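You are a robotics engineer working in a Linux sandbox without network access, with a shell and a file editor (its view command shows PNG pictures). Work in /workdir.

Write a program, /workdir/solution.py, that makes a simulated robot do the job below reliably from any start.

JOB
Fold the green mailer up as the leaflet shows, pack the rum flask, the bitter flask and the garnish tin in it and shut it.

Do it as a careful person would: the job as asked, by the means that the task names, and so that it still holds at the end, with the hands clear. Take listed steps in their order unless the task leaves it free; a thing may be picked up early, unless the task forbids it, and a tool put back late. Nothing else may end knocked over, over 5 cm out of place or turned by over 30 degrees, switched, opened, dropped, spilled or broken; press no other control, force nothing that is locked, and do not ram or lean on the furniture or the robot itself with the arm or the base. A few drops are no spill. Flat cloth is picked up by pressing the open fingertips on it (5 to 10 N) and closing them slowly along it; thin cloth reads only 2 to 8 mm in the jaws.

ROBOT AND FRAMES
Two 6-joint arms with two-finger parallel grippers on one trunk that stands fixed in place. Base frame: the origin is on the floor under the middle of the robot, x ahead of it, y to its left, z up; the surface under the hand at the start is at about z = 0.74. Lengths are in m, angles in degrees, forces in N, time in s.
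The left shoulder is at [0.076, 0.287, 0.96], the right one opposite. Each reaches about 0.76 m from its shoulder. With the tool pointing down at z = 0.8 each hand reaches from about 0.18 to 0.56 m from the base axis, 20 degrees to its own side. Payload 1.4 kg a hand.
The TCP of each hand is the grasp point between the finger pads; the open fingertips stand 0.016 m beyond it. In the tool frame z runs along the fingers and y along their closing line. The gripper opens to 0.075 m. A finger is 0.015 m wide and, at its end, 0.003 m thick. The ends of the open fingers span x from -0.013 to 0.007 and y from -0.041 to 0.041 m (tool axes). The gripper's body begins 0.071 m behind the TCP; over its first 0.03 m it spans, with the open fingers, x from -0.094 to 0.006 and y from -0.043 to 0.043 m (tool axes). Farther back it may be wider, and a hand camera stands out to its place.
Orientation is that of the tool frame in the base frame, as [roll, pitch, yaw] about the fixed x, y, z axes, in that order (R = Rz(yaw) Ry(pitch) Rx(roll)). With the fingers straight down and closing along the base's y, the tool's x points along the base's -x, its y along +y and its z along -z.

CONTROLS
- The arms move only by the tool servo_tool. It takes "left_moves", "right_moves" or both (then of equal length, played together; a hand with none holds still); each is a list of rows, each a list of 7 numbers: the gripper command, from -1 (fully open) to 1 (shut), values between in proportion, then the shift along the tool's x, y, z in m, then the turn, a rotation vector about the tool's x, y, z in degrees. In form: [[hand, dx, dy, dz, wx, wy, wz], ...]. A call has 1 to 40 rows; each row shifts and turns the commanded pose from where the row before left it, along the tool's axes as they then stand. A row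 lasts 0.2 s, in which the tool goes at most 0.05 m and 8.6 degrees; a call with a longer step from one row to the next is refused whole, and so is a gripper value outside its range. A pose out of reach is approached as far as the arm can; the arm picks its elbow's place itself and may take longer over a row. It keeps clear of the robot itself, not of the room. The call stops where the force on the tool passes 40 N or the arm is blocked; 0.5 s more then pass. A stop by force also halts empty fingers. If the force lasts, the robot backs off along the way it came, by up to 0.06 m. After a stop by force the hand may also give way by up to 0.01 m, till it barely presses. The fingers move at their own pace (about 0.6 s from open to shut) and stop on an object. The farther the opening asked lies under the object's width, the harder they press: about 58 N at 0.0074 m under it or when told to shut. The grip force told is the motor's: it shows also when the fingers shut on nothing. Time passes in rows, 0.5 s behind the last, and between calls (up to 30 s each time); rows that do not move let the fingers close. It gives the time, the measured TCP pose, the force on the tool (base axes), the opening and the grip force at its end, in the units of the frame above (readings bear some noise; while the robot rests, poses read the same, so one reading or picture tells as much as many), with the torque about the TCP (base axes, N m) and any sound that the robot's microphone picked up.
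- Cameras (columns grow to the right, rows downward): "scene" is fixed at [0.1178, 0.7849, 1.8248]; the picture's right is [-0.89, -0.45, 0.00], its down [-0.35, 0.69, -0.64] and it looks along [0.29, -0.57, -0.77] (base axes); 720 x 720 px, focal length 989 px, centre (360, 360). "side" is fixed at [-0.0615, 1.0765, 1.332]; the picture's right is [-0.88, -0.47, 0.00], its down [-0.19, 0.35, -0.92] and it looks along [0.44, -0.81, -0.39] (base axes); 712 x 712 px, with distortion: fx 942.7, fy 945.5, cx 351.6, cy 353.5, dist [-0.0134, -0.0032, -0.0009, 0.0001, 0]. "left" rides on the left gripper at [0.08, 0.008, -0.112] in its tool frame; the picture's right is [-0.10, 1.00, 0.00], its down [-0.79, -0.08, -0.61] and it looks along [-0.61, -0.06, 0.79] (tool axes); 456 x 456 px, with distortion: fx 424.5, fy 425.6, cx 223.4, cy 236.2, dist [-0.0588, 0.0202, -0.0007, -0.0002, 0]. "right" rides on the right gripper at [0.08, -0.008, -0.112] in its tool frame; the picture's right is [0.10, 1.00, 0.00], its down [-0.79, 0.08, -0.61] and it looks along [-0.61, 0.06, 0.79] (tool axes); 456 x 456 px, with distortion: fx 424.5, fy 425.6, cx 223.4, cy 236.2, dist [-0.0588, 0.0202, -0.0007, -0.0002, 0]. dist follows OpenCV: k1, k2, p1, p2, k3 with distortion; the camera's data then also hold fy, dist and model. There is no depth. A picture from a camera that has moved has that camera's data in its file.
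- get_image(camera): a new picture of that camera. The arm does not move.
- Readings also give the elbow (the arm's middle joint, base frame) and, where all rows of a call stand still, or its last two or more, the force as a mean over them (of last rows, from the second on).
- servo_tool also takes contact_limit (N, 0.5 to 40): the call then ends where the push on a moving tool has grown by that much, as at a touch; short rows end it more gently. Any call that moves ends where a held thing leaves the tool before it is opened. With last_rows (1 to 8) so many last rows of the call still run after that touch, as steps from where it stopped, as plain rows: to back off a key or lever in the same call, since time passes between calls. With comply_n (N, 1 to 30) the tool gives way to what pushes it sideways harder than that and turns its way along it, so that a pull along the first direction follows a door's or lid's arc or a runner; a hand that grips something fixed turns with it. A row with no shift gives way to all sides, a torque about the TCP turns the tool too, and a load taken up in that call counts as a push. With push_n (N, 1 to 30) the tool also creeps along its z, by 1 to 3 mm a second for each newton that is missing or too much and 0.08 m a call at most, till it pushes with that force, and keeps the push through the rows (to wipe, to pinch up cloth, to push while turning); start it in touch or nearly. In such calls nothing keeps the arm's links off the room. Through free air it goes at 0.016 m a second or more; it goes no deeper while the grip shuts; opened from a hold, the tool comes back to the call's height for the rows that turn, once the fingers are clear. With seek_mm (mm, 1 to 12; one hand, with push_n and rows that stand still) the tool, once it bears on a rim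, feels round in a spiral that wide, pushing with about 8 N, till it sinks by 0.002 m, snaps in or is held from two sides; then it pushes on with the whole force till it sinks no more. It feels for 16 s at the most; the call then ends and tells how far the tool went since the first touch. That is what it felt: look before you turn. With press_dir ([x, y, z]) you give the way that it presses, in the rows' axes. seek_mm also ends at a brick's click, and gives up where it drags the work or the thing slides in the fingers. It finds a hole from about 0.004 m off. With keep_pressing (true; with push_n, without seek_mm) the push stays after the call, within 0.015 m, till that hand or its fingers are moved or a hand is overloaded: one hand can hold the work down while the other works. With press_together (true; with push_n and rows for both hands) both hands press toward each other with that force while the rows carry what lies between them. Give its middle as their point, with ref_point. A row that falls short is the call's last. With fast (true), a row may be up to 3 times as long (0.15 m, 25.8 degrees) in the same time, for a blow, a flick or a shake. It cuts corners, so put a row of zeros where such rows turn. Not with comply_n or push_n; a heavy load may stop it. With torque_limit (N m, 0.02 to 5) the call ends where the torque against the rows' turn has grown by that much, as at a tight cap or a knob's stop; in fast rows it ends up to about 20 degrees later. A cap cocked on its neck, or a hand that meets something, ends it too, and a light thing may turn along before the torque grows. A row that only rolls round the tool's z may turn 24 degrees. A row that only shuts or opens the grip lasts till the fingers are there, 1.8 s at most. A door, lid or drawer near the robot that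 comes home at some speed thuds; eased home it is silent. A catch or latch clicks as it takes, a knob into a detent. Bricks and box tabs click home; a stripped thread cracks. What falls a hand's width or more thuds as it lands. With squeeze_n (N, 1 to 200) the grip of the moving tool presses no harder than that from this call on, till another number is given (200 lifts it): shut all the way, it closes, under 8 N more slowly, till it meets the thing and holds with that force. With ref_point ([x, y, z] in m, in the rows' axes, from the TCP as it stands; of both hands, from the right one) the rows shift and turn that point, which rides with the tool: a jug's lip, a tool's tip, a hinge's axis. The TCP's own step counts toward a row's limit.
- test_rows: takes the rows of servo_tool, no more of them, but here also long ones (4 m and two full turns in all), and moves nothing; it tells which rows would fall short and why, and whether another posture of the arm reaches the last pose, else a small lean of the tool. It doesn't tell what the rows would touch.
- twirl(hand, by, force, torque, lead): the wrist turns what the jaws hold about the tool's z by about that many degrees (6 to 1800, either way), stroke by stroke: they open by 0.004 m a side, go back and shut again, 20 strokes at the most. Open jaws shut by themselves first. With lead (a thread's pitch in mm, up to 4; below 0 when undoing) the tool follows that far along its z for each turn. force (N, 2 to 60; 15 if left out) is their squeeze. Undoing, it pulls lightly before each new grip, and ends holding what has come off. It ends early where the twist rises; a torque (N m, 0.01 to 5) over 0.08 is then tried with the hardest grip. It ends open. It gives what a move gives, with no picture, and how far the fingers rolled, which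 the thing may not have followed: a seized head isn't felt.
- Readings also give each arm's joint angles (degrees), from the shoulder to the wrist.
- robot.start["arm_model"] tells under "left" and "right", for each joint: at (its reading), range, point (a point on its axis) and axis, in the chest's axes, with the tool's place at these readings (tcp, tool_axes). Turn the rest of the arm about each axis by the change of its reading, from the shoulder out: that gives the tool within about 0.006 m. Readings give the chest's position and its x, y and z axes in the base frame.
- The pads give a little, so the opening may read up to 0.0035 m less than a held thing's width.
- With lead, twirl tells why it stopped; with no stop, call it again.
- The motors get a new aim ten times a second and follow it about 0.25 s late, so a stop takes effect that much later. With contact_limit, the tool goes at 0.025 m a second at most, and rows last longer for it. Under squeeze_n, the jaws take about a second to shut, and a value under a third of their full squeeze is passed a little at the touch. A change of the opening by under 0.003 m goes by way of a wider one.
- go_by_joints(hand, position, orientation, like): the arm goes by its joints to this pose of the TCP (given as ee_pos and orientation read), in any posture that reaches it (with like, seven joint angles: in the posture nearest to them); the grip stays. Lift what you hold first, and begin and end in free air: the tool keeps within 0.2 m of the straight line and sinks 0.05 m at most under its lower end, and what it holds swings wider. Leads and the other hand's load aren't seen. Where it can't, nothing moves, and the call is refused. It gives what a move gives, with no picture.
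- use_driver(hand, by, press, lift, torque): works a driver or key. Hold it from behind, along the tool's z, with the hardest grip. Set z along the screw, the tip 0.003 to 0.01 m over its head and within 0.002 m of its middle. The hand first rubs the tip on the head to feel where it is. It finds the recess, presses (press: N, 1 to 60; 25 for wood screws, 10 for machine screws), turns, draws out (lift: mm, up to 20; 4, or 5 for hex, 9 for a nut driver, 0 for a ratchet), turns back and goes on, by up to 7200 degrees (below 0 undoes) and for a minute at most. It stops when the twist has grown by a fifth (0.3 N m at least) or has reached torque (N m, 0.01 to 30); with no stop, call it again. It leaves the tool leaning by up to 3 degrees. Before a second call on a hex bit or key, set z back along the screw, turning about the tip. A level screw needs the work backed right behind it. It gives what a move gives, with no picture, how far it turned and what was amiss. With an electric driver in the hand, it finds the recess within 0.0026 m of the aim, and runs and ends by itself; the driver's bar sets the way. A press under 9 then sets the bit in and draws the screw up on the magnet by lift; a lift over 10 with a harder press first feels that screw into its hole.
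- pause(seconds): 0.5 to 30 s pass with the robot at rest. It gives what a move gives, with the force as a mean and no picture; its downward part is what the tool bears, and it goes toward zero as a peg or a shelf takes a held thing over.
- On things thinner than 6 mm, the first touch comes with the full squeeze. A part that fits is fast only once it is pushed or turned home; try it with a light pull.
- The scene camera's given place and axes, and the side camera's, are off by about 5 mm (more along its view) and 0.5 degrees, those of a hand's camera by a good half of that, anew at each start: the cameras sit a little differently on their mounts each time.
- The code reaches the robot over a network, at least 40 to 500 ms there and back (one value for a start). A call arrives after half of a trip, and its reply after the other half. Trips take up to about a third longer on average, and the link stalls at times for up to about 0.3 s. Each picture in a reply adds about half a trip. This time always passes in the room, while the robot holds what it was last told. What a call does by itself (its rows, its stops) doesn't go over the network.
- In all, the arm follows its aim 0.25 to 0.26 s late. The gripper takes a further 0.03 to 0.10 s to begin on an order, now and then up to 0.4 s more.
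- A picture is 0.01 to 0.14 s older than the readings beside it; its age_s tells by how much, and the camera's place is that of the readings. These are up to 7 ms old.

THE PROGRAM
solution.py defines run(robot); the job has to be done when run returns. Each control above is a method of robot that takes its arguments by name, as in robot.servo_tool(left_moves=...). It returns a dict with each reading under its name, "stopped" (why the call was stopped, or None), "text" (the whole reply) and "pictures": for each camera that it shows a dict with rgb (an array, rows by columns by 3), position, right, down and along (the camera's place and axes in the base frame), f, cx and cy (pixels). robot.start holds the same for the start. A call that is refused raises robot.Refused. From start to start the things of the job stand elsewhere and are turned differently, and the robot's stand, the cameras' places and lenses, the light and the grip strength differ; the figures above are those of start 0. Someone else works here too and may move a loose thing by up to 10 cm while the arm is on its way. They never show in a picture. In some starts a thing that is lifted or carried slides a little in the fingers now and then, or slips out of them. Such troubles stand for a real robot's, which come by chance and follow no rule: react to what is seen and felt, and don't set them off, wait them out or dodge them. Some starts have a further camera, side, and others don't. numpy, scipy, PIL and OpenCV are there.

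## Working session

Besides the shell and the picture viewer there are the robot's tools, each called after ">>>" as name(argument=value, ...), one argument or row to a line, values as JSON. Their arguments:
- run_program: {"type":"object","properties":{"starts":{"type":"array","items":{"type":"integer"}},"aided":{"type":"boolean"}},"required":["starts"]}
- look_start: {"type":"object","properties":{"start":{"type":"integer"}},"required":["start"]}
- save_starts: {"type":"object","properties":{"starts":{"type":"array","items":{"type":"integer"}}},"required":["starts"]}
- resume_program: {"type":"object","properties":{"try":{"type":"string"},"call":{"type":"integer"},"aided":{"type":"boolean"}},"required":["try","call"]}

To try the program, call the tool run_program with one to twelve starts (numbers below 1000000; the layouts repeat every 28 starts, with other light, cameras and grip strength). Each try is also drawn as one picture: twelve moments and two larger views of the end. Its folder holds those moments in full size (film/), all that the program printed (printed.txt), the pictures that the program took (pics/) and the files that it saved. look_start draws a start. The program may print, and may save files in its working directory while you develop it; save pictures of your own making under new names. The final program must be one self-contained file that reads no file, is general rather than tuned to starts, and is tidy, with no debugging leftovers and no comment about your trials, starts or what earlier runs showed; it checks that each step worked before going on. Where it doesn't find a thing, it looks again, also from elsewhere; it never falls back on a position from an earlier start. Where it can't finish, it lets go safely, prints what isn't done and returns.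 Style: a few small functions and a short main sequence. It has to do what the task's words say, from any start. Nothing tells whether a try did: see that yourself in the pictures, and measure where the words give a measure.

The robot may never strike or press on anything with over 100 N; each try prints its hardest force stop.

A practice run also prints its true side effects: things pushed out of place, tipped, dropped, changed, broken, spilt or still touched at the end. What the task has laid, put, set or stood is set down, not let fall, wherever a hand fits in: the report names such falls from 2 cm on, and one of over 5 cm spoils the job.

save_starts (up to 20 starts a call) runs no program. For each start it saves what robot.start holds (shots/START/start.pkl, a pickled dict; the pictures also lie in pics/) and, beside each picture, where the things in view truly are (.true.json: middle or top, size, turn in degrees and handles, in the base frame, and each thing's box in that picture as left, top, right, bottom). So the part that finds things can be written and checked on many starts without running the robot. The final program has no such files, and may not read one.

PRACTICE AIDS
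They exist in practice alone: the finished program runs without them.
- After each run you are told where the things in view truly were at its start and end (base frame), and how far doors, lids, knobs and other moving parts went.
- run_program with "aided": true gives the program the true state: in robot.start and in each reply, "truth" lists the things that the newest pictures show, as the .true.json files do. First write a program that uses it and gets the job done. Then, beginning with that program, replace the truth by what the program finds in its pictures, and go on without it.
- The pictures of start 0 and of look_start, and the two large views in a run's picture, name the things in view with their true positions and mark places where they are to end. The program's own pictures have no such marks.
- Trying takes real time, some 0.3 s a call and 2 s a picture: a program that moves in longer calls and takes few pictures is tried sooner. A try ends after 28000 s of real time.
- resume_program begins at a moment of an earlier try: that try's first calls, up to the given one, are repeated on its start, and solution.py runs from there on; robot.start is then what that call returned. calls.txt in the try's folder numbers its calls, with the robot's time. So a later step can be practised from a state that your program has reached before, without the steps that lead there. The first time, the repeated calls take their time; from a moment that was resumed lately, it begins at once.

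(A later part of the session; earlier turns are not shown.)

```bash
cd /workdir; ls; wc -l dev/*.py; cat dev/core.py
```

```text
__pycache__
dev
dev_aided
mont.py
pics
runs
shots
solution.py
start0
viz.py
   113 dev/aid.py
    54 dev/arm0.py
    36 dev/arm1.py
    26 dev/cal0.py
    33 dev/cal1.py
    19 dev/cal2.py
    40 dev/cal3.py
    29 dev/cal4.py
    24 dev/cal5.py
    18 dev/cal6.py
    45 dev/chk.py
    20 dev/col.py
   154 dev/core.py
    41 dev/des.py
    11 dev/des2.py
    17 dev/des3.py
    78 dev/dry.py
    37 dev/exp.py
   170 dev/eyes.py
    20 dev/far.py
    52 dev/fit0.py
   266 dev/fold.py
    53 dev/goods.py
   187 dev/hold.py
   114 dev/kin.py
    10 dev/lay.py
    18 dev/lay2.py
    21 dev/lk.py
    48 dev/main.py
    39 dev/model.py
   119 dev/pack.py
    18 dev/places.py
    15 dev/probe.py
    17 dev/rp.py
    25 dev/shape.py
    56 dev/srch.py
   386 dev/steps_aided.py
   130 dev/steps_old.py
    18 dev/t.py
     9 dev/t2.py
    18 dev/t3.py
   147 dev/vision.py
    24 dev/vt.py
  2775 total
import re
from collections import namedtuple
from contextlib import suppress
from itertools import product
import numpy as np
from model import *
TIP = np.array([0.002, 0, 0.016])
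OTHER = {"left": "right", "right": "left"}
FINGER = np.array([(x, y, z) for z, xs, ys in ((18, (-7, 8), (-1, 6)), (-46, (-91, 8), (-1, 23)), (-66, (-91, 8), (-1, 23)))
                   for x in xs for y in ys])
HAND_PARTS = [((-96, 9), (-62, 62), (-62, -80)), ((-78, -10), (-34, 34), (-75, -200)), ((-14, 100), (-24, 24), (-102, -138))]
LINKS = {1: ((-45, 45), (-50, 50), (-40, 300)), 2: ((-45, 285), (-50, 50), (-40, 100)), 3: ((-35, 95), (-42, 42), (-110, 35))}


def hand_parts(T, width):
    """The corners of convex pieces that enclose a hand at T."""
    pieces = [(FINGER + Y * width / 2) * (1, s, 1) for s in (1, -1)] + [list(product(*box)) for box in HAND_PARTS]
    return [apply(T, np.array(corners) / 1000) for corners in pieces]


def arm_parts(hand, T, width):
    links = chain(hand, joints(hand, T))
    return hand_parts(T, width) + [apply(links[i], np.array(list(product(*box))) / 1000) for i, box in LINKS.items()]


def lowest(T):
    return np.vstack(hand_parts(T, 40))[:, 2].min()


def clearance(T, points):
    """Millimetres between the hand at T and the nearest of the points."""
    hull = np.sort(HAND_PARTS + [((-10, 8), (-45, 45), (-20, 18)), ((-91, 8), (-60, 60), (-66, -20))])
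    p = apply(inv(T), points)[:, None] * 1000
    return norm(np.maximum(np.maximum(hull[..., 0] - p, p - hull[..., 1]), 0), axis=2).min()


def room(hand, *spots):
    """The least that is left to a joint's limit (degrees), to the trunk or to the table (mm) at these spots."""
    body = np.vstack([part for spot in spots for part in hand_parts(spot.pose, 0)[2:]])
    return min(1000 * np.maximum(body[:, 0] - 0.16, body[:, 2] - 0.853).min(), 1000 * (body[:, 2].min() - TABLE),
               *(margin(hand, spot.pose) for spot in spots))


def attitude(right, back, camera):
    """A hand that points down with its camera toward that bearing, then leans to the box's right and back."""
    return rot(X, -back) @ rot(Y, right) @ rot(Z, camera) @ np.diag([1.0, -1, -1])


Spot = namedtuple("Spot", "pose width load", defaults=(np.zeros(6),))
STIFFNESS = np.array([260, 320, 260, 23, 14, 12.0])


def hand_at(B, tip, angles, width=0.0, finger=None, push=(0, 0, 0)):
    """The hand with its fingertips, or the one toward `finger`, at tip (mm, box frame B), pushing so many N."""
    R = attitude(*angles)
    side = 0 if finger is None else np.sign(R[:, 1] @ finger)
    arm = R @ (TIP + Y * side * width / 2000)
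    load = np.r_[B[:3, :3] @ push, B[:3, :3] @ np.cross(arm, push)]
    return Spot(B @ frame(np.asarray(tip) / 1000 - arm, R), width, load)


def on_panel(name, folds, x, y, under=0.0):
    """Where the flat blank's point (x, y) lies at these folds; `under` mm off the middle, to its underside."""
    return apply(panel_frames(folds)[name], (x, y, -under))


def eased(hand, T, slack=2.0):
    """Pose T, tilted about the fingertips by as little as it takes to bring it within the arm's reach."""
    tip = apply(T, TIP)
    turns = [frame(tip, rot(k * a, 1.5)) @ frame(-tip) for a in (X, Y, Z) for k in (1, -1)]
    for _ in range(25):
        if margin(hand, T) >= slack:
            break
        T = max((turn @ T for turn in turns), key=lambda U: margin(hand, U))
    return T


class Trouble(Exception):
    """A step cannot be done."""


class Bump(Trouble):
    """A move ended early: the hand met something or lost what it held."""


class Arms:
    """Both arms: keeps the commanded poses and corrects them by the measured errors of the trunk and the joints."""

    def __init__(self, robot):
        self.robot, self.last, self.clicks = robot, robot.start, 0
        self.trunk, self.offsets = np.eye(4), {h: np.zeros(6) for h in SIDE}
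        self.aim = {h: self.reading(h) for h in SIDE}
        self.spot = {h: Spot(self.aim[h], 0) for h in SIDE}
        self.grip = {h: min(75.0, self.width(h)) if self.last[h + "_finger_force"] < 5 else 0.0 for h in SIDE}

    def reading(self, hand):
        R = Rotation.from_euler("xyz", self.last[hand + "_orientation"], degrees=True).as_matrix()
        return frame(self.last[hand + "_ee_pos"], R)

    def width(self, hand):
        return self.last[hand + "_gripper_width"] * 1000

    def to_aim(self, hand, T, load=np.zeros(6)):
        T = eased(hand, inv(self.trunk) @ T)
        if margin(hand, T) < 0:
            raise Trouble("the %s arm cannot reach %s" % (hand, T[:3, 3].round(2)))
        q = joints(hand, T)
        give = np.degrees(jacobian(hand, q, T[:3, 3]).T @ load / STIFFNESS)
        return eased(hand, forward(hand, q - self.offsets[hand] - flex(hand, q) + give), 0.5)

    def from_aim(self, hand, T):
        q = joints(hand, T)
        return self.trunk @ forward(hand, q + self.offsets[hand] + flex(hand, q))

    def pose(self, hand):
        return self.from_aim(hand, self.reading(hand))

    def tip(self, hand, B):
        return apply(np.linalg.inv(B) @ self.pose(hand), TIP) * 1000

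    def rows_to(self, hand, spot, step, turn):
        """The rows of a straight move to the spot, at most step mm and turn degrees each."""
        T, R = self.to_aim(hand, spot.pose, spot.load), self.aim[hand][:3, :3]
        d, w = T[:3, 3] - self.aim[hand][:3, 3], turn_of(R.T @ T[:3, :3])
        n, rows = 1 + int(max(norm(d) * 1000 / step, norm(w) / turn)), []
        for opening in np.linspace(self.grip[hand], spot.width, n + 1)[1:]:
            rows.append([float(v) for v in (np.clip(1 - opening / 37.5, -1, 1), *(R.T @ d / n), *(w / n))])
            R = R @ Rotation.from_rotvec(w / n, degrees=True).as_matrix()
        self.aim[hand], self.grip[hand], self.spot[hand] = T, spot.width, spot
        return rows

    def go(self, hand, *spots, step=30, turn=8.0, settle=0, **options):
        """Takes the hand through the spots and rests for `settle` rows. Card may slide in fingers that are not shut."""
        shut = self.grip[hand] == 0 and not any(spot.width for spot in spots)
        rows = [(k, row) for k, spot in enumerate(spots) for row in self.rows_to(hand, spot, step, turn)]
        rows += [(len(spots) - 1, rows[-1][1][:1] + [0.0] * 6)] * settle
        for i in range(0, len(rows), 40):
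            self.last = self.robot.servo_tool(**{hand + "_moves": [row for _, row in rows[i:i + 40]]}, **options)
            self.clicks += self.last["text"].count("click")
            stopped = self.last["stopped"]
            if stopped:
                number = re.search(r"row (\d+)", stopped)
                k, row = rows[min(i + int(number[1]) - 1, len(rows) - 1) if number else i]
                self.aim, self.grip[hand] = {h: self.reading(h) for h in SIDE}, (1 - row[0]) * 37.5
                if shut or "left the tool" not in stopped:
                    raise Bump(stopped)
                return self.go(hand, *spots[k:], step=step, turn=turn, settle=settle, **options)
            if "short by" in self.last["text"]:
                miss, self.aim[hand] = norm(gap(self.aim[hand], self.reading(hand))[3:]), self.reading(hand)
                if miss > 10:
                    raise Bump("an arm fell short of its aim")

    def jaws(self, hand, width, rows=3, **options):
        self.go(hand, self.spot[hand]._replace(width=width), settle=rows, **options)
```

```bash
cd /workdir; cat dev/kin.py dev/model.py
```

```text
import cv2
import numpy as np
from numpy.linalg import inv, norm
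from scipy.spatial.transform import Rotation

SIDE = {"left": 1.0, "right": -1.0}
LOW = np.array([-148, -88, 2, -88, 2, -118.0])
HIGH = np.array([173, 118, 175, 88, 178, 118.0])


def unit(v):
    v = np.asarray(v, float)
    return v / np.linalg.norm(v)


def rot(axis, deg):
    return cv2.Rodrigues(unit(axis) * np.radians(deg))[0]


def frame(p=(0, 0, 0), R=None):
    T = np.eye(4)
    T[:3, 3] = p
    if R is not None:
        T[:3, :3] = R
    return T


def apply(T, P):
    return np.asarray(P, float) @ T[:3, :3].T + T[:3, 3]


def axes(z, x):
    z = unit(z)
    x = unit(np.asarray(x, float) - z * np.dot(z, x))
    return np.column_stack([x, np.cross(z, x), z])


def nudge(x):
    """A small motion from a turn (degrees) and a shift (mm)."""
    return frame(x[3:6] / 1000, cv2.Rodrigues(np.radians(x[:3]))[0])


def turn_of(R):
    return np.degrees(cv2.Rodrigues(np.ascontiguousarray(R))[0].ravel())


X, Y, Z = np.eye(3)


def joints(hand, T):
    """Joint angles (degrees) that put the hand at pose T; the elbow is overstretched where it is too far."""
    s = SIDE[hand]
    R = T[:3, :3]
    w = T[:3, 3] - R @ [0.044, 0, 0.1663] - [0.06, 0.3 * s, 0.96]
    q1 = np.arctan2(w[1], w[0])
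    R = rot(Z, -np.degrees(q1)) @ R
    z = R[:, 2]
    q5 = np.arcsin(np.clip(z[1], -1, 1))
    pitch = np.arctan2(-z[0], -z[2])
    r = np.hypot(w[0], w[1]) - 0.02 + 0.074 * np.sin(pitch)
    h = w[2] + 0.074 * np.cos(pitch)
    a, b, d = 0.264, np.hypot(0.245, 0.06), np.hypot(r, h)
    over, d = max(0.0, d - a - b + 1e-6), np.clip(d, 0.05, a + b - 1e-6)
    q2 = np.arctan2(r, h) - np.arccos((a * a + d * d - b * b) / (2 * a * d))
    q3 = np.pi - np.arccos((a * a + b * b - d * d) / (2 * a * b)) + np.arctan2(0.06, 0.245) - 10 * over
    q4 = pitch - q2 - q3 + np.pi
    M = (rot(Y, np.degrees(pitch)) @ rot(X, np.degrees(q5))).T @ R
    q6 = np.arctan2(-M[1, 0], -M[0, 0])
    q = np.degrees([-s * q1, q2, q3, q4, s * q5, s * q6])
    q[4] += 90
    return q


def margin(hand, T):
    """Degrees left to the nearest joint limit at pose T (negative: out of reach)."""
    q = joints(hand, T)
    return float(min((q - LOW).min(), (HIGH - q).min(), (q[2] - 20) / 2))


def chain(hand, q):
    """Frames of the six joints and of the TCP at joint angles q."""
    s = SIDE[hand]
    steps = [((0.06, 0.3 * s, 0.96), Z, -s * q[0]), ((0.02, 0, 0), Y, q[1]), ((0, 0, 0.264), Y, q[2] - 90),
             ((0.245, 0, 0.06), Y, q[3] - 90), ((0, 0, -0.074), X, s * (q[4] - 90)), ((0, 0, 0), Z, s * q[5])]
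    T, out = np.eye(4), []
    for p, a, deg in steps:
        T = T @ frame(p, rot(a, deg))
        out.append(T)
    return out + [T @ frame((-0.044, 0, -0.1663), np.diag([-1.0, 1, -1]))]


def forward(hand, q):
    return chain(hand, q)[-1]


def jacobian(hand, q, point):
    """How a point of the hand (base frame) moves and turns with each joint, per radian."""
    s = SIDE[hand]
    columns = []
    for F, axis in zip(chain(hand, q), (-s * Z, Y, Y, Y, s * X, s * Z)):
        a = F[:3, :3] @ axis
        columns.append(np.r_[np.cross(a, point - F[:3, 3]), a])
    return np.array(columns).T


def flex(hand, q):
    """Degrees by which the hand's weight bends each joint beyond its reading."""
    return jacobian(hand, q, apply(chain(hand, q)[5], (0, 0, -0.038)))[2] * [0, -1.0, -0.8, -7.7, -13.4, 0]


def gap(A, B):
    """The turn (degrees) and shift (mm) from frame A to frame B, in A's axes."""
    D = inv(A) @ B
    return np.r_[turn_of(D[:3, :3]), D[:3, 3] * 1000]
import numpy as np
from kin import *
TABLE, CARD = 0.74, 2.8


def make_panels():
    """name: (parent, point on the crease, outward direction, outline), in mm on the flat blank."""
    both = lambda half: half + [(-x, y) for x, y in half[::-1]]
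    panels = {"base": (None, None, None, both([(98.2, -56.5), (98.2, 56.5)])),
              "front": ("base", (0, -56.5), -Y, both([(3, -109), (8, -112), (11, -119.4), (95, -119.4), (95, -56.5)])),
              "back": ("base", (0, 56.5), Y, both([(95, 56.5), (95, 119.5)])),
              "lid": ("back", (0, 119.5), Y, both([(87.2, 119.5), (87.2, 229.2)])),
              "flap": ("lid", (0, 229.2), Y,
                       both([(82.6, 229.2), (82.6, 265), (80, 274), (76.5, 279.4), (70.5, 283.6), (62, 285.8)]))}
    ear = [(95, 59.3), (147.8, 62.5), (147.8, 101.8), (123, 115.7), (95, 117.3)]
    wing = [(87.2, 122), (100.5, 125.1), (110.5, 130.9), (120.5, 139.6), (130.5, 151.6), (141.4, 168.5),
            (141.4, 203.8), (87.2, 222.8)]
    strip = lambda a, b, c, d: [(a, -c), (b, -d), (b, d), (a, c)]
    for s, side in ((-1, "left "), (1, "right ")):
        for name, parent, x, outline in (("front ear", "front", 95, [(a, -b) for a, b in ear]),
                                         ("back ear", "back", 95, ear), ("wing", "lid", 87.2, wing),
                                         ("outer", "base", 98.2, strip(98.2, 161.3, 57.7, 57.7)),
                                         ("top", side + "outer", 161.3, strip(161.3, 168, 53.9, 53.9)),
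                                         ("inner", side + "top", 168, strip(168, 229.6, 53.8, 50.8))):
            panels[side + name] = (parent, (s * x, 0), s * X, [(s * a, b) for a, b in outline])
    return panels


PANELS = make_panels()


def panel_frames(folds):
    """For each panel, the motion (mm) from its place on the flat blank to its place at these fold angles."""
    frames = {"base": frame((0, 0, CARD / 2))}
    for name, (parent, point, out, _) in PANELS.items():
        if parent:
            R, p = rot(np.cross(out, Z), folds.get(name, 0.0)), np.array([*point, 0])
            frames[name] = frames[parent] @ frame(p - R @ p, R)
    return frames
```

```bash
cd /workdir; cat dev/vision.py dev/goods.py dev/eyes.py
```

```text
from scipy.optimize import least_squares
from core import *

View = namedtuple("View", "rgb green clear K pose noise")


def dense(outline, spacing=4.0):
    corners = np.c_[outline, np.zeros(len(outline))]
    return np.vstack([np.linspace(a, b, 1 + int(np.linalg.norm(b - a) / spacing), endpoint=False)
                      for a, b in zip(corners, np.roll(corners, -1, 0))])


RIMS = {name: dense(panel[3]) for name, panel in PANELS.items()}
CUTS = np.cumsum([len(rim) for rim in RIMS.values()])[:-1]


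def camera_pose(picture):
    return frame(picture["position"], axes(picture["along"], picture["right"]))


def project(K, pose, points):
    p = (points - pose[:3, 3]) @ pose[:3, :3]
    return np.clip(p[:, :2] / np.maximum(p[:, 2:], 0.01) @ K[:2, :2] + K[:2, 2], -8000, 8000)


def masked(view, parts):
    """The view with whatever these convex parts of the robot hide masked out."""
    mask = np.ones_like(view.clear)
    for part in parts:
        if ((part - view.pose[:3, 3]) @ view.pose[:3, 2]).min() > 0.02:
            cv2.fillConvexPoly(mask, cv2.convexHull(project(view.K, view.pose, part).astype(np.int32)), 0)
    return view._replace(clear=view.clear * cv2.erode(mask, np.ones((7, 7), np.uint8)))


def make_view(picture, pose, parts, noise):
    """An undistorted picture, with how green each pixel is and where no part of the robot hides the table."""
    K = np.array([[picture["f"], 0, picture["cx"] - 0.5], [0, picture.get("fy") or picture["f"], picture["cy"] - 0.5], Z])
    dist = np.zeros(5) if picture.get("dist") is None else np.array(picture["dist"], float)
    rgb = cv2.undistort(np.ascontiguousarray(picture["rgb"], np.uint8), K, dist)
    clear = cv2.undistort(np.full(rgb.shape[:2], 255, np.uint8), K, dist) // 255
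    clear = cv2.erode(clear, np.ones((7, 7), np.uint8), borderValue=0)
    colour = np.log(cv2.GaussianBlur(rgb.astype(np.float32), (0, 0), 0.7) + 6)
    return masked(View(rgb, np.clip((colour[..., 1] - colour[..., 0] - 0.08) / 0.14, 0, 1), clear, K, pose, noise), parts)


def rims(B, folds):
    """Points along all panels' outlines, and each one's offset to a face of its panel."""
    frames = panel_frames(folds)
    points = np.vstack([apply(frames[name], rim) for name, rim in RIMS.items()])
    faces = np.vstack([np.tile(frames[name][:3, 2] * CARD / 2, (len(rim), 1)) for name, rim in RIMS.items()])
    return apply(B, points / 1000), faces @ B[:3, :3].T / 1000


def drawn(shape, pixels):
    mask = np.zeros(shape, np.uint8)
    for outline in np.split(pixels, CUTS):
        cv2.fillPoly(mask, [np.round(outline * 8).astype(np.int32)], 1, shift=3)
    return mask.astype(np.float32)


def cover(views, B, folds):
    """The area (cm2, as the cameras face it) of green within the mailer's silhouette, less that of anything else."""
    points = rims(B, folds)[0]
    return sum((drawn(v.green.shape, project(v.K, v.pose, points)) * (2 * v.green - 1) * v.clear).sum()
               * (100 * norm(v.pose[:3, 3] - B[:3, 3]) / v.K[0, 0]) ** 2 for v in views)


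def edge_gaps(view, pixels, reach):
    """The outline points on the mailer's silhouette, their outward normals, and how far out the green really ends."""
    tangent = np.vstack([np.roll(p, -1, 0) - np.roll(p, 1, 0) for p in np.split(pixels, CUTS)])
    normal = tangent[:, ::-1] * (1, -1) / (np.linalg.norm(tangent, axis=1, keepdims=True) + 1e-9)
    mask = drawn(view.green.shape, pixels)

    def sample(image, steps):
        spots = (pixels[:, None] + normal[:, None] * steps[:, None]).astype(np.float32)
        return cv2.remap(image, spots, None, cv2.INTER_LINEAR)
    outward = sample(cv2.morphologyEx(mask, cv2.MORPH_CLOSE, np.ones((7, 7))), np.array([-2.0, 2.0])) @ (1, -1)
    steps = np.arange(-reach, reach + 1.0)
    clear = sample(view.clear.astype(np.float32), steps) > 0.99
    used = np.flatnonzero((abs(outward) > 0.9) & clear[:, reach - 3:reach + 4].all(1))
    gaps = (sample(view.green - mask, steps) * clear).sum(1) + 0.5
    return used, (normal * np.sign(outward)[:, None])[used], gaps[used]


def in_sight(view, outline):
    """How many points of the mailer's silhouette the view shows."""
    return len(edge_gaps(view, project(view.K, view.pose, outline), 3)[0])


Fit = namedtuple("Fit", "B folds poses spread share count information")


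def fit(views, B, folds, slack, reaches):
    """Moves the mailer, its folds and the cameras till its silhouette lies on the green's edge in all views.

    slack is how far off each may be: {"place": mm, "yaw": degrees, fold: degrees}."""
    names = [name for name in slack if name in PANELS]
    n = 3 + len(names)
    prior = np.r_[[slack["place"]] * 2, slack["yaw"], [slack[name] for name in names],
                  np.ravel([[v.noise[0]] * 3 + [v.noise[1]] * 3 + [0.5] for v in views])]
    mailer = lambda x: (B @ nudge(np.array([0, 0, x[2], x[0], x[1], 0])),
                        {**folds, **{name: folds[name] + d for name, d in zip(names, x[3:])}})

    def pixels(view, shape, y):
        (points, faces), pose = shape, view.pose @ nudge(y)
        near = np.sign(((view.pose[:3, 3] - points) * faces).sum(1, keepdims=True))
        return project(view.K, pose, points + near * faces)
    x = np.zeros(len(prior))
    for reach in reaches:
        shape, shapes = rims(*mailer(x)), [rims(*mailer(x + d)) for d in np.eye(len(x))[:n] * 0.01]
        information, pull, errors = np.diag(prior ** -2.0), -x / prior ** 2, []
        for i, view in enumerate(views):
            own = np.arange(7) + n + 7 * i
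            now = pixels(view, shape, x[own])
            used, normal, gaps = edge_gaps(view, now, reach)
            moved = [pixels(view, s, x[own]) for s in shapes] + [pixels(view, shape, x[own] + d) for d in np.eye(7)[:6] * 0.01]
            J = np.zeros((len(used), len(x)))
            J[:, np.r_[:n, own]] = np.array([((p - now)[used] * normal).sum(1) * 100 for p in moved] + [np.ones(len(used))]).T
            error = gaps - x[own[6]]
            weight = 1 / (1 + (3 * error / reach) ** 2) ** (2 if reach < 6 else 1) / max(4.0, reach)
            information, pull = information + J.T * weight @ J, pull + J.T * weight @ error
            errors += list(abs(error))
        x = x + np.linalg.solve(information, pull)
    spread = dict(zip(["x", "y", "yaw"] + names, np.sqrt(np.diag(np.linalg.inv(information)))))
    poses = [view.pose @ nudge(y) for view, y in zip(views, x[n:].reshape(-1, 7))]
    return Fit(*mailer(x), poses, spread, np.mean(np.array(errors + [9]) < 1.5), len(errors), information[n:n + 6, n:n + 6])


def top_view(view, image, centre, half, cell):
    """The image laid out on the level plane through centre: rows run along y, columns along x, `half` cells each way."""
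    x, y = np.meshgrid(*[np.arange(-half, half + 1) * cell] * 2)
    pixels = project(view.K, view.pose, centre + np.c_[x.ravel(), y.ravel(), np.zeros(x.size)])
    return cv2.remap(image, pixels.reshape(*x.shape, 2).astype(np.float32), None, cv2.INTER_LINEAR)


def search(view, B, folds, turn, half=130, cell=0.005):
    """Where on the table, within `turn` degrees of B, the mailer's silhouette covers the green best."""
    seen = top_view(view, (2 * view.green - 1) * view.clear, B[:3, 3], half, cell)
    eye, found = view.pose[:3, 3], []
    for yaw in np.arange(-turn, turn + 1, 4):
        turned = B @ frame(R=rot(Z, yaw))
        rays = rims(turned, folds)[0] - eye
        shadow = eye + rays * (TABLE - eye[2]) / rays[:, 2:]
        score = cv2.filter2D(seen, -1, drawn((161, 161), (shadow - B[:3, 3])[:, :2] / cell + 80), borderType=cv2.BORDER_CONSTANT)
        _, best, _, spot = cv2.minMaxLoc(score)
        found.append((best, frame([*(np.array(spot) - half) * cell, 0]) @ turned))
    return max(found, key=lambda f: f[0])[1]
from vision import *

BOARD, WOOD = 0.75, (185, 145, 90)
Good = namedtuple("Good", "width cap place likeness parts")
BODY, LABEL = ((-20, 20), (-33, 33), (2, 19)), ((-15, 15), (-18, 18), (20, 20))
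GOODS = {"rum flask": Good(42, 20, -55, 0.35, [((70, 27, 10), BODY), ((34, 36, 32), LABEL)]),
         "bitter flask": Good(42, 20, 55, 0.6, [((172, 34, 14), BODY), ((46, 58, 36), LABEL)]),
         "garnish tin": Good(48, 0, 0, 0.6, [((205, 168, 24), ((-23, 23), (-42, 42), (1, 18)))])}


def tones(rgb):
    """Brightness, redness and yellowness, on scales that a change of light only shifts."""
    return np.log(np.float32(rgb) + 12) @ np.float32([(0, 2, 0), (0.5, -2, 1.2), (0, 0, -1.2)])


def corners(box):
    return np.array(list(product(*box))) / 1000


def match(view, good, I, reach, cell, yaws):
    """How well (1 at best) and where the good's likeness fits the view, within reach of I and at these turns."""
    top, eye, n, half = I[:3, 3] + 0.02 * Z, view.pose[:3, 3], int(0.064 / cell), int(reach / cell)
    seen, clear = (top_view(view, image, top, half + n, cell) for image in (tones(view.rgb), view.clear))
    seen = (seen - np.median(seen[clear >= clear.max()], axis=0)) * clear[..., None]
    found = []
    for yaw in yaws:
        turned, likeness = I @ frame(R=rot(Z, yaw)), np.full((2 * n + 1, 2 * n + 1, 3), WOOD, np.uint8)
        for colour, box in good.parts:
            rays = apply(turned, corners(box)) - eye
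            shadow = (eye + rays * (top[2] - eye[2]) / rays[:, 2:] - top)[:, :2] / cell + n
            cv2.fillConvexPoly(likeness, cv2.convexHull(np.int32(np.round(shadow * 8))), colour, shift=3)
        around = cv2.dilate(np.float32((likeness != WOOD).any(2)), np.ones((3, 3)), iterations=round(0.008 / cell))
        likeness = cv2.GaussianBlur(tones(likeness) - tones(WOOD), (0, 0), 0.7)
        misfit = cv2.matchTemplate((seen ** 2).sum(2), around, cv2.TM_CCORR) - 2 * cv2.matchTemplate(seen, likeness, cv2.TM_CCORR)
        _, best, _, spot = cv2.minMaxLoc(-misfit / (likeness ** 2).sum())
        found.append((best, frame([*(np.array(spot) - half) * cell, 0]) @ turned))
    return max(found, key=lambda f: f[0])


def yellowness(view, I):
    """How yellow the view is where a flask at I would have its cap."""
    points = apply(I, corners((range(-6, 7, 3), range(41, 54, 3), (14,))))
    pixels = np.float32(project(view.K, view.pose, points))[None]
    return cv2.remap(tones(view.rgb)[..., 2], pixels, None, cv2.INTER_LINEAR).mean()


def spot_good(view, good, near, reach):
    """The frame of the good's body, +y toward any cap, on the level of `near` and within reach of it; or None."""
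    I = match(view, good, frame(near), reach, 0.004, range(0, 180, 15))[1]
    I = match(view, good, I, 0.012, 0.002, range(-16, 17, 4))[1]
    score, I = match(view, good, I, 0.004, 0.001, range(-3, 4))
    print('spot', good.place, round(score, 2), I[:3, 3].round(3), round(yellowness(view, I) - yellowness(view, I @ frame(R=rot(Z, 180))), 2))  #D
    return max(I, I @ frame(R=rot(Z, 180)), key=lambda F: yellowness(view, F)) if score > good.likeness else None
from goods import *

FLAT = dict.fromkeys(PANELS, 0.0)
WIDE, NARROW = (40, 40, 30, 20, 12, 8, 5, 3, 3, 3), (16, 12, 8, 5, 3, 3)
ROOM = {"left": ((0.16, -0.14, 0.795), (0.62, 0.58, 2)), "right": ((0.16, -0.39, 0.795), (0.62, 0.31, 2))}
PARKS = {"left": [(bearing, 0.27, 20) for bearing in (45, 60, 75, 90)], "right": [(7, 0.24, 30)]}
JOINT_PLAY = np.array([0.08, 0.07, 0.05, 0.15, 0.15, 0.15])


class Bench(Arms):
    """The arms, their cameras, and what is known of the mailer: its place B and its fold angles."""

    def __init__(self, robot):
        super().__init__(robot)
        pictures = robot.start["pictures"]
        self.told_mount = {h: inv(self.reading(h)) @ camera_pose(pictures[h]) for h in SIDE}
        self.mount, self.scene = dict(self.told_mount), camera_pose(pictures["scene"])
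        self.lens = {h: make_view(pictures[h], self.mount[h], hand_parts(np.eye(4), 75), None) for h in SIDE}
        self.lens["scene"] = make_view(pictures["scene"], self.scene, [], None)
        self.B, self.folds = frame((0.45, 0.1, TABLE)), dict(FLAT)
        self.hold, self.goods, self.eyes, self.packed = None, {}, {}, []

    def travel(self, hand, goal, **options):
        """Goes through free air to the goal by the joints, without dipping, and in a bow where the mailer is in the way."""
        ends = [self.from_aim(hand, T) for T in (self.aim[hand], self.to_aim(hand, goal.pose))]
        a, b = [joints(hand, inv(self.trunk) @ T) for T in ends]
        shares = np.linspace(0, 1, 2 + int(abs(b - a).max() / 5))[1:-1]
        poses = [self.trunk @ forward(hand, a + (b - a) * t) for t in shares]
        floors = np.interp(shares, (0, 1), [lowest(T) for T in ends])
        outline, width = rims(self.B, self.folds)[0][::3], min(self.grip[hand], goal.width)

        def way(bow):
            return [Spot(frame(Z * max(0, floor - lowest(T)) + np.multiply(bow, np.sin(np.pi * t))) @ T, width)
                    for T, floor, t in zip(poses, floors, shares)]

        def risk(bow):
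            return 300 * norm(bow) + sum(max(0, 25 - clearance(s.pose, outline), 12 - 3 * room(hand, s)) ** 2 for s in way(bow))
        bow = min(product((0, -0.03, -0.06, -0.1), (0,), (0, 0.04, 0.08)), key=risk)
        self.go(hand, *way(bow), goal, step=48, turn=8.4, **options)

    def view(self, camera, noise):
        picture = self.robot.get_image(camera=camera)["pictures"][camera]
        hands, pose = {h: self.pose(h) for h in SIDE}, self.scene
        if camera in SIDE:
            hands[camera] = self.from_aim(camera, camera_pose(picture) @ inv(self.told_mount[camera]))
            pose = hands[camera] @ self.mount[camera]
        return make_view(picture, pose, [p for h in SIDE for p in arm_parts(h, hands[h], self.width(h))], noise)

    def sees(self, hand, T, outline):
        """How many points of the mailer's silhouette the hand's camera would see from pose T."""
        return in_sight(self.lens[hand]._replace(pose=T @ self.mount[hand]), outline)

    def look(self, *loose):
        """Measures anew where the mailer lies and how far the folds named stand up."""
        outline = rims(self.B, self.folds)[0]
        if self.folds["back"] > 15:
            loose = sorted({*loose, "back", "lid"})
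        views = [self.view("scene", (0.1, 1.5))] + [self.view(h, (0.5, 2) if self.spot[h].load.any() else (0.2, 1))
                                                    for h in SIDE if self.sees(h, self.pose(h), outline) > 25]
        slack = {"place": 8, "yaw": 3, **{name: 12 if name in loose else 1.5 for name in self.folds if name != "base"}}
        seen = fit(views, self.B, self.folds, slack, NARROW)
        if seen.share < 0.6:
            tries = [fit(views, B, self.folds, slack, WIDE) for B in (self.B, search(views[0], self.B, self.folds, 180))]
            seen = max(seen, *tries, key=lambda f: cover(views, f.B, f.folds))
        for name in loose:
            others = [{**seen.folds, name: a} for a in range(-45, 130, 12)]
            folds = max(others, key=lambda f: cover(views, seen.B, f) - abs(f[name] - seen.folds[name]) / 100)
            if cover(views, seen.B, folds) > cover(views, seen.B, seen.folds) + 4:
                seen = fit(views, seen.B, folds, slack, NARROW)
        self.seen = seen  #D
        if seen.share < 0.4:
            raise Bump("the mailer is not clearly in view")
        self.B = seen.B
        self.folds.update({name: seen.folds[name] for name in loose})


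def park(A, *hands):
    """Takes these hands aside, to where their cameras and the scene camera together see most of the mailer."""
    def aside(hand, bearing, radius, lean):
        place = (0.06, 0.3 * SIDE[hand], 0.94) + radius * rot(Z, bearing) @ X
        x, y, _ = apply(A.B, 0.04 * Y) - place
        heading = np.clip(np.degrees(np.arctan2(y, x)), bearing - 112, bearing + 112)
        return eased(hand, frame(place, rot(Z, heading) @ attitude(-lean, 0, 180)), 4)
    outline = rims(A.B, A.folds)[0]
    for hand in hands:
        T = max((aside(hand, *numbers) for numbers in PARKS[hand]),
                key=lambda T: A.sees(hand, T, outline) + 1.3 * in_sight(masked(A.lens["scene"], arm_parts(hand, T, 75)), outline))
        if norm(gap(T, A.spot[hand].pose)) > 8:
            A.travel(hand, Spot(T, 75))


def viewpoints(A, hand, B, count=12):
    """Poses in postures as unlike as can be, from which that hand's camera sees much of the blank's outline."""
    away = unit([*(B[:2, 3] - (0.06, 0.3 * SIDE[hand])), 0])
    outline, poses = rims(B, FLAT)[0], []
    for *angles, height, short in product(range(-45, 46, 15), range(-40, 31, 14), range(-190, 11, 50), (0.1, 0.2), (0, 0.12)):
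        R = rot(Z, np.degrees(np.arctan2(-away[0], away[1]))) @ attitude(*angles)
        sight, eye = R @ (-0.5, 0, 0.87), R @ (0.08, 0, -0.112)
        T = frame(apply(B, 0.05 * Y) - short * away - eye + sight * (height + eye[2]) / sight[2], R)
        if sight[2] < -0.6 and margin(hand, T) > 6:
            corners, (low, high) = np.vstack(hand_parts(T, 75)), ROOM[hand]
            if ((low < corners) & (corners < high)).all() and A.sees(hand, T, outline) > 110:
                poses.append(T)
    qs = np.array([joints(hand, T) for T in poses]).reshape(-1, 6)
    apart, chosen = norm((qs[:, None] - qs) * (2, 2, 2, 1, 1, 0.5), axis=2), [0][:len(poses)]
    while len(chosen) < min(count, len(poses)):
        chosen.append(apart[chosen].min(0).argmax())
    return [poses[i] for i in sorted(chosen, key=lambda i: qs[i, 5])]


def find_blank(A):
    """Finds the flat blank in the scene picture, clearing the view with the left arm if need be."""
    for bearing in (None, 90, -50):
        if bearing:
            A.travel("left", Spot(frame((0.06, 0.3, 0.97), rot(Z, bearing)) @ frame(0.27 * X, attitude(0, 0, 180)), 75))
        view = A.view("scene", (0.5, 5))
        seen = fit([view], search(view, A.B, FLAT, 180), FLAT, {"place": 30, "yaw": 5}, WIDE)
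        if seen.share > 0.85 and seen.count > 200:
            A.B = seen.B
            return seen
    raise Trouble("the flat mailer is not in view")


def survey(A, hand, B):
    """Looks at the blank from many sides; gives the joint readings, where the camera truly was, and the weights."""
    shots = []
    for T in viewpoints(A, hand, B):
        A.travel(hand, Spot(T, 75), settle=3)
        view = A.view(hand, (9, 30))
        seen = fit([view], B, FLAT, {"place": 0.01, "yaw": 0.01}, WIDE)
        q, eye = joints(hand, view.pose @ inv(A.mount[hand])), seen.poses[0]
        if seen.share > 0.85 and seen.count > 60:
            J = jacobian(hand, q, eye[:3, 3]) * JOINT_PLAY
            J = np.vstack([eye[:3, :3].T @ J[3:], eye[:3, :3].T @ np.radians(J[:3]) * 1000])
            weights = np.linalg.cholesky(inv(inv(seen.information) / 4 + J @ J.T)).T
            shots.append((hand, q, inv(B) @ eye, weights))
    park(A, hand)
    return shots


def adjust(A, B, shots):
    """Fits the blank's place, the trunk's lean, the joints' offsets and the cameras' mounts to the shots."""
    def errors(x):
        A.B = B @ nudge(np.r_[0, 0, x[:3], 0])
        A.trunk = frame(0.96 * Z) @ nudge(np.r_[x[3:5], 0, 0, 0, x[5]]) @ frame(-0.96 * Z)
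        for h, y in zip(SIDE, x[6:].reshape(2, 12)):
            A.offsets[h], A.mount[h] = y[:6], A.told_mount[h] @ nudge(y[6:])
        misses = [weights @ gap(A.B @ eye, A.trunk @ forward(h, q + A.offsets[h]) @ A.mount[h]) for h, q, eye, weights in shots]
        return np.r_[np.ravel(misses), x / np.r_[4, 25, 25, 1.5, 1.5, 5, np.tile([3] * 6 + [0.4] * 3 + [4] * 3, 2)]]
    x = least_squares(errors, least_squares(errors, np.zeros(30), max_nfev=8).x, loss="soft_l1", f_scale=2, max_nfev=8).x
    print('adjust', x[:6].round(2), x[6:18].round(2), x[18:].round(2), 'rms', errors(x).std().round(2))  #D
    return np.median(abs(errors(x)))


def calibrate(A):
    """Measures the arms' and the cameras' errors against the flat blank, which must lie still meanwhile."""
    start = A.pose("right")
    A.go("right", Spot(frame(Y * max(0, -0.35 - start[1, 3])) @ start, 75), step=48)
    park(A, "right")
    for _ in range(3):
        before = find_blank(A)
        shots = [survey(A, h, before.B) for h in SIDE]
        view = A.view("scene", (0.02, 0.2))._replace(pose=before.poses[0])
        after = fit([view], before.B, FLAT, {"place": 30, "yaw": 5}, WIDE)
        print('moved', gap(before.B, after.B).round(1), round(after.share, 2), after.count, [len(s) for s in shots])  #D
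        if after.share > 0.8 and norm(gap(before.B, after.B) * (4, 4, 4, 1, 1, 1)) < 4 and min(map(len, shots)) >= 5:
            if adjust(A, before.B, sum(shots, [])) < 1.5:
                A.scene = A.B @ inv(before.B) @ before.poses[0]
                return True
    raise Trouble("the cameras could not be matched with the arms")
```

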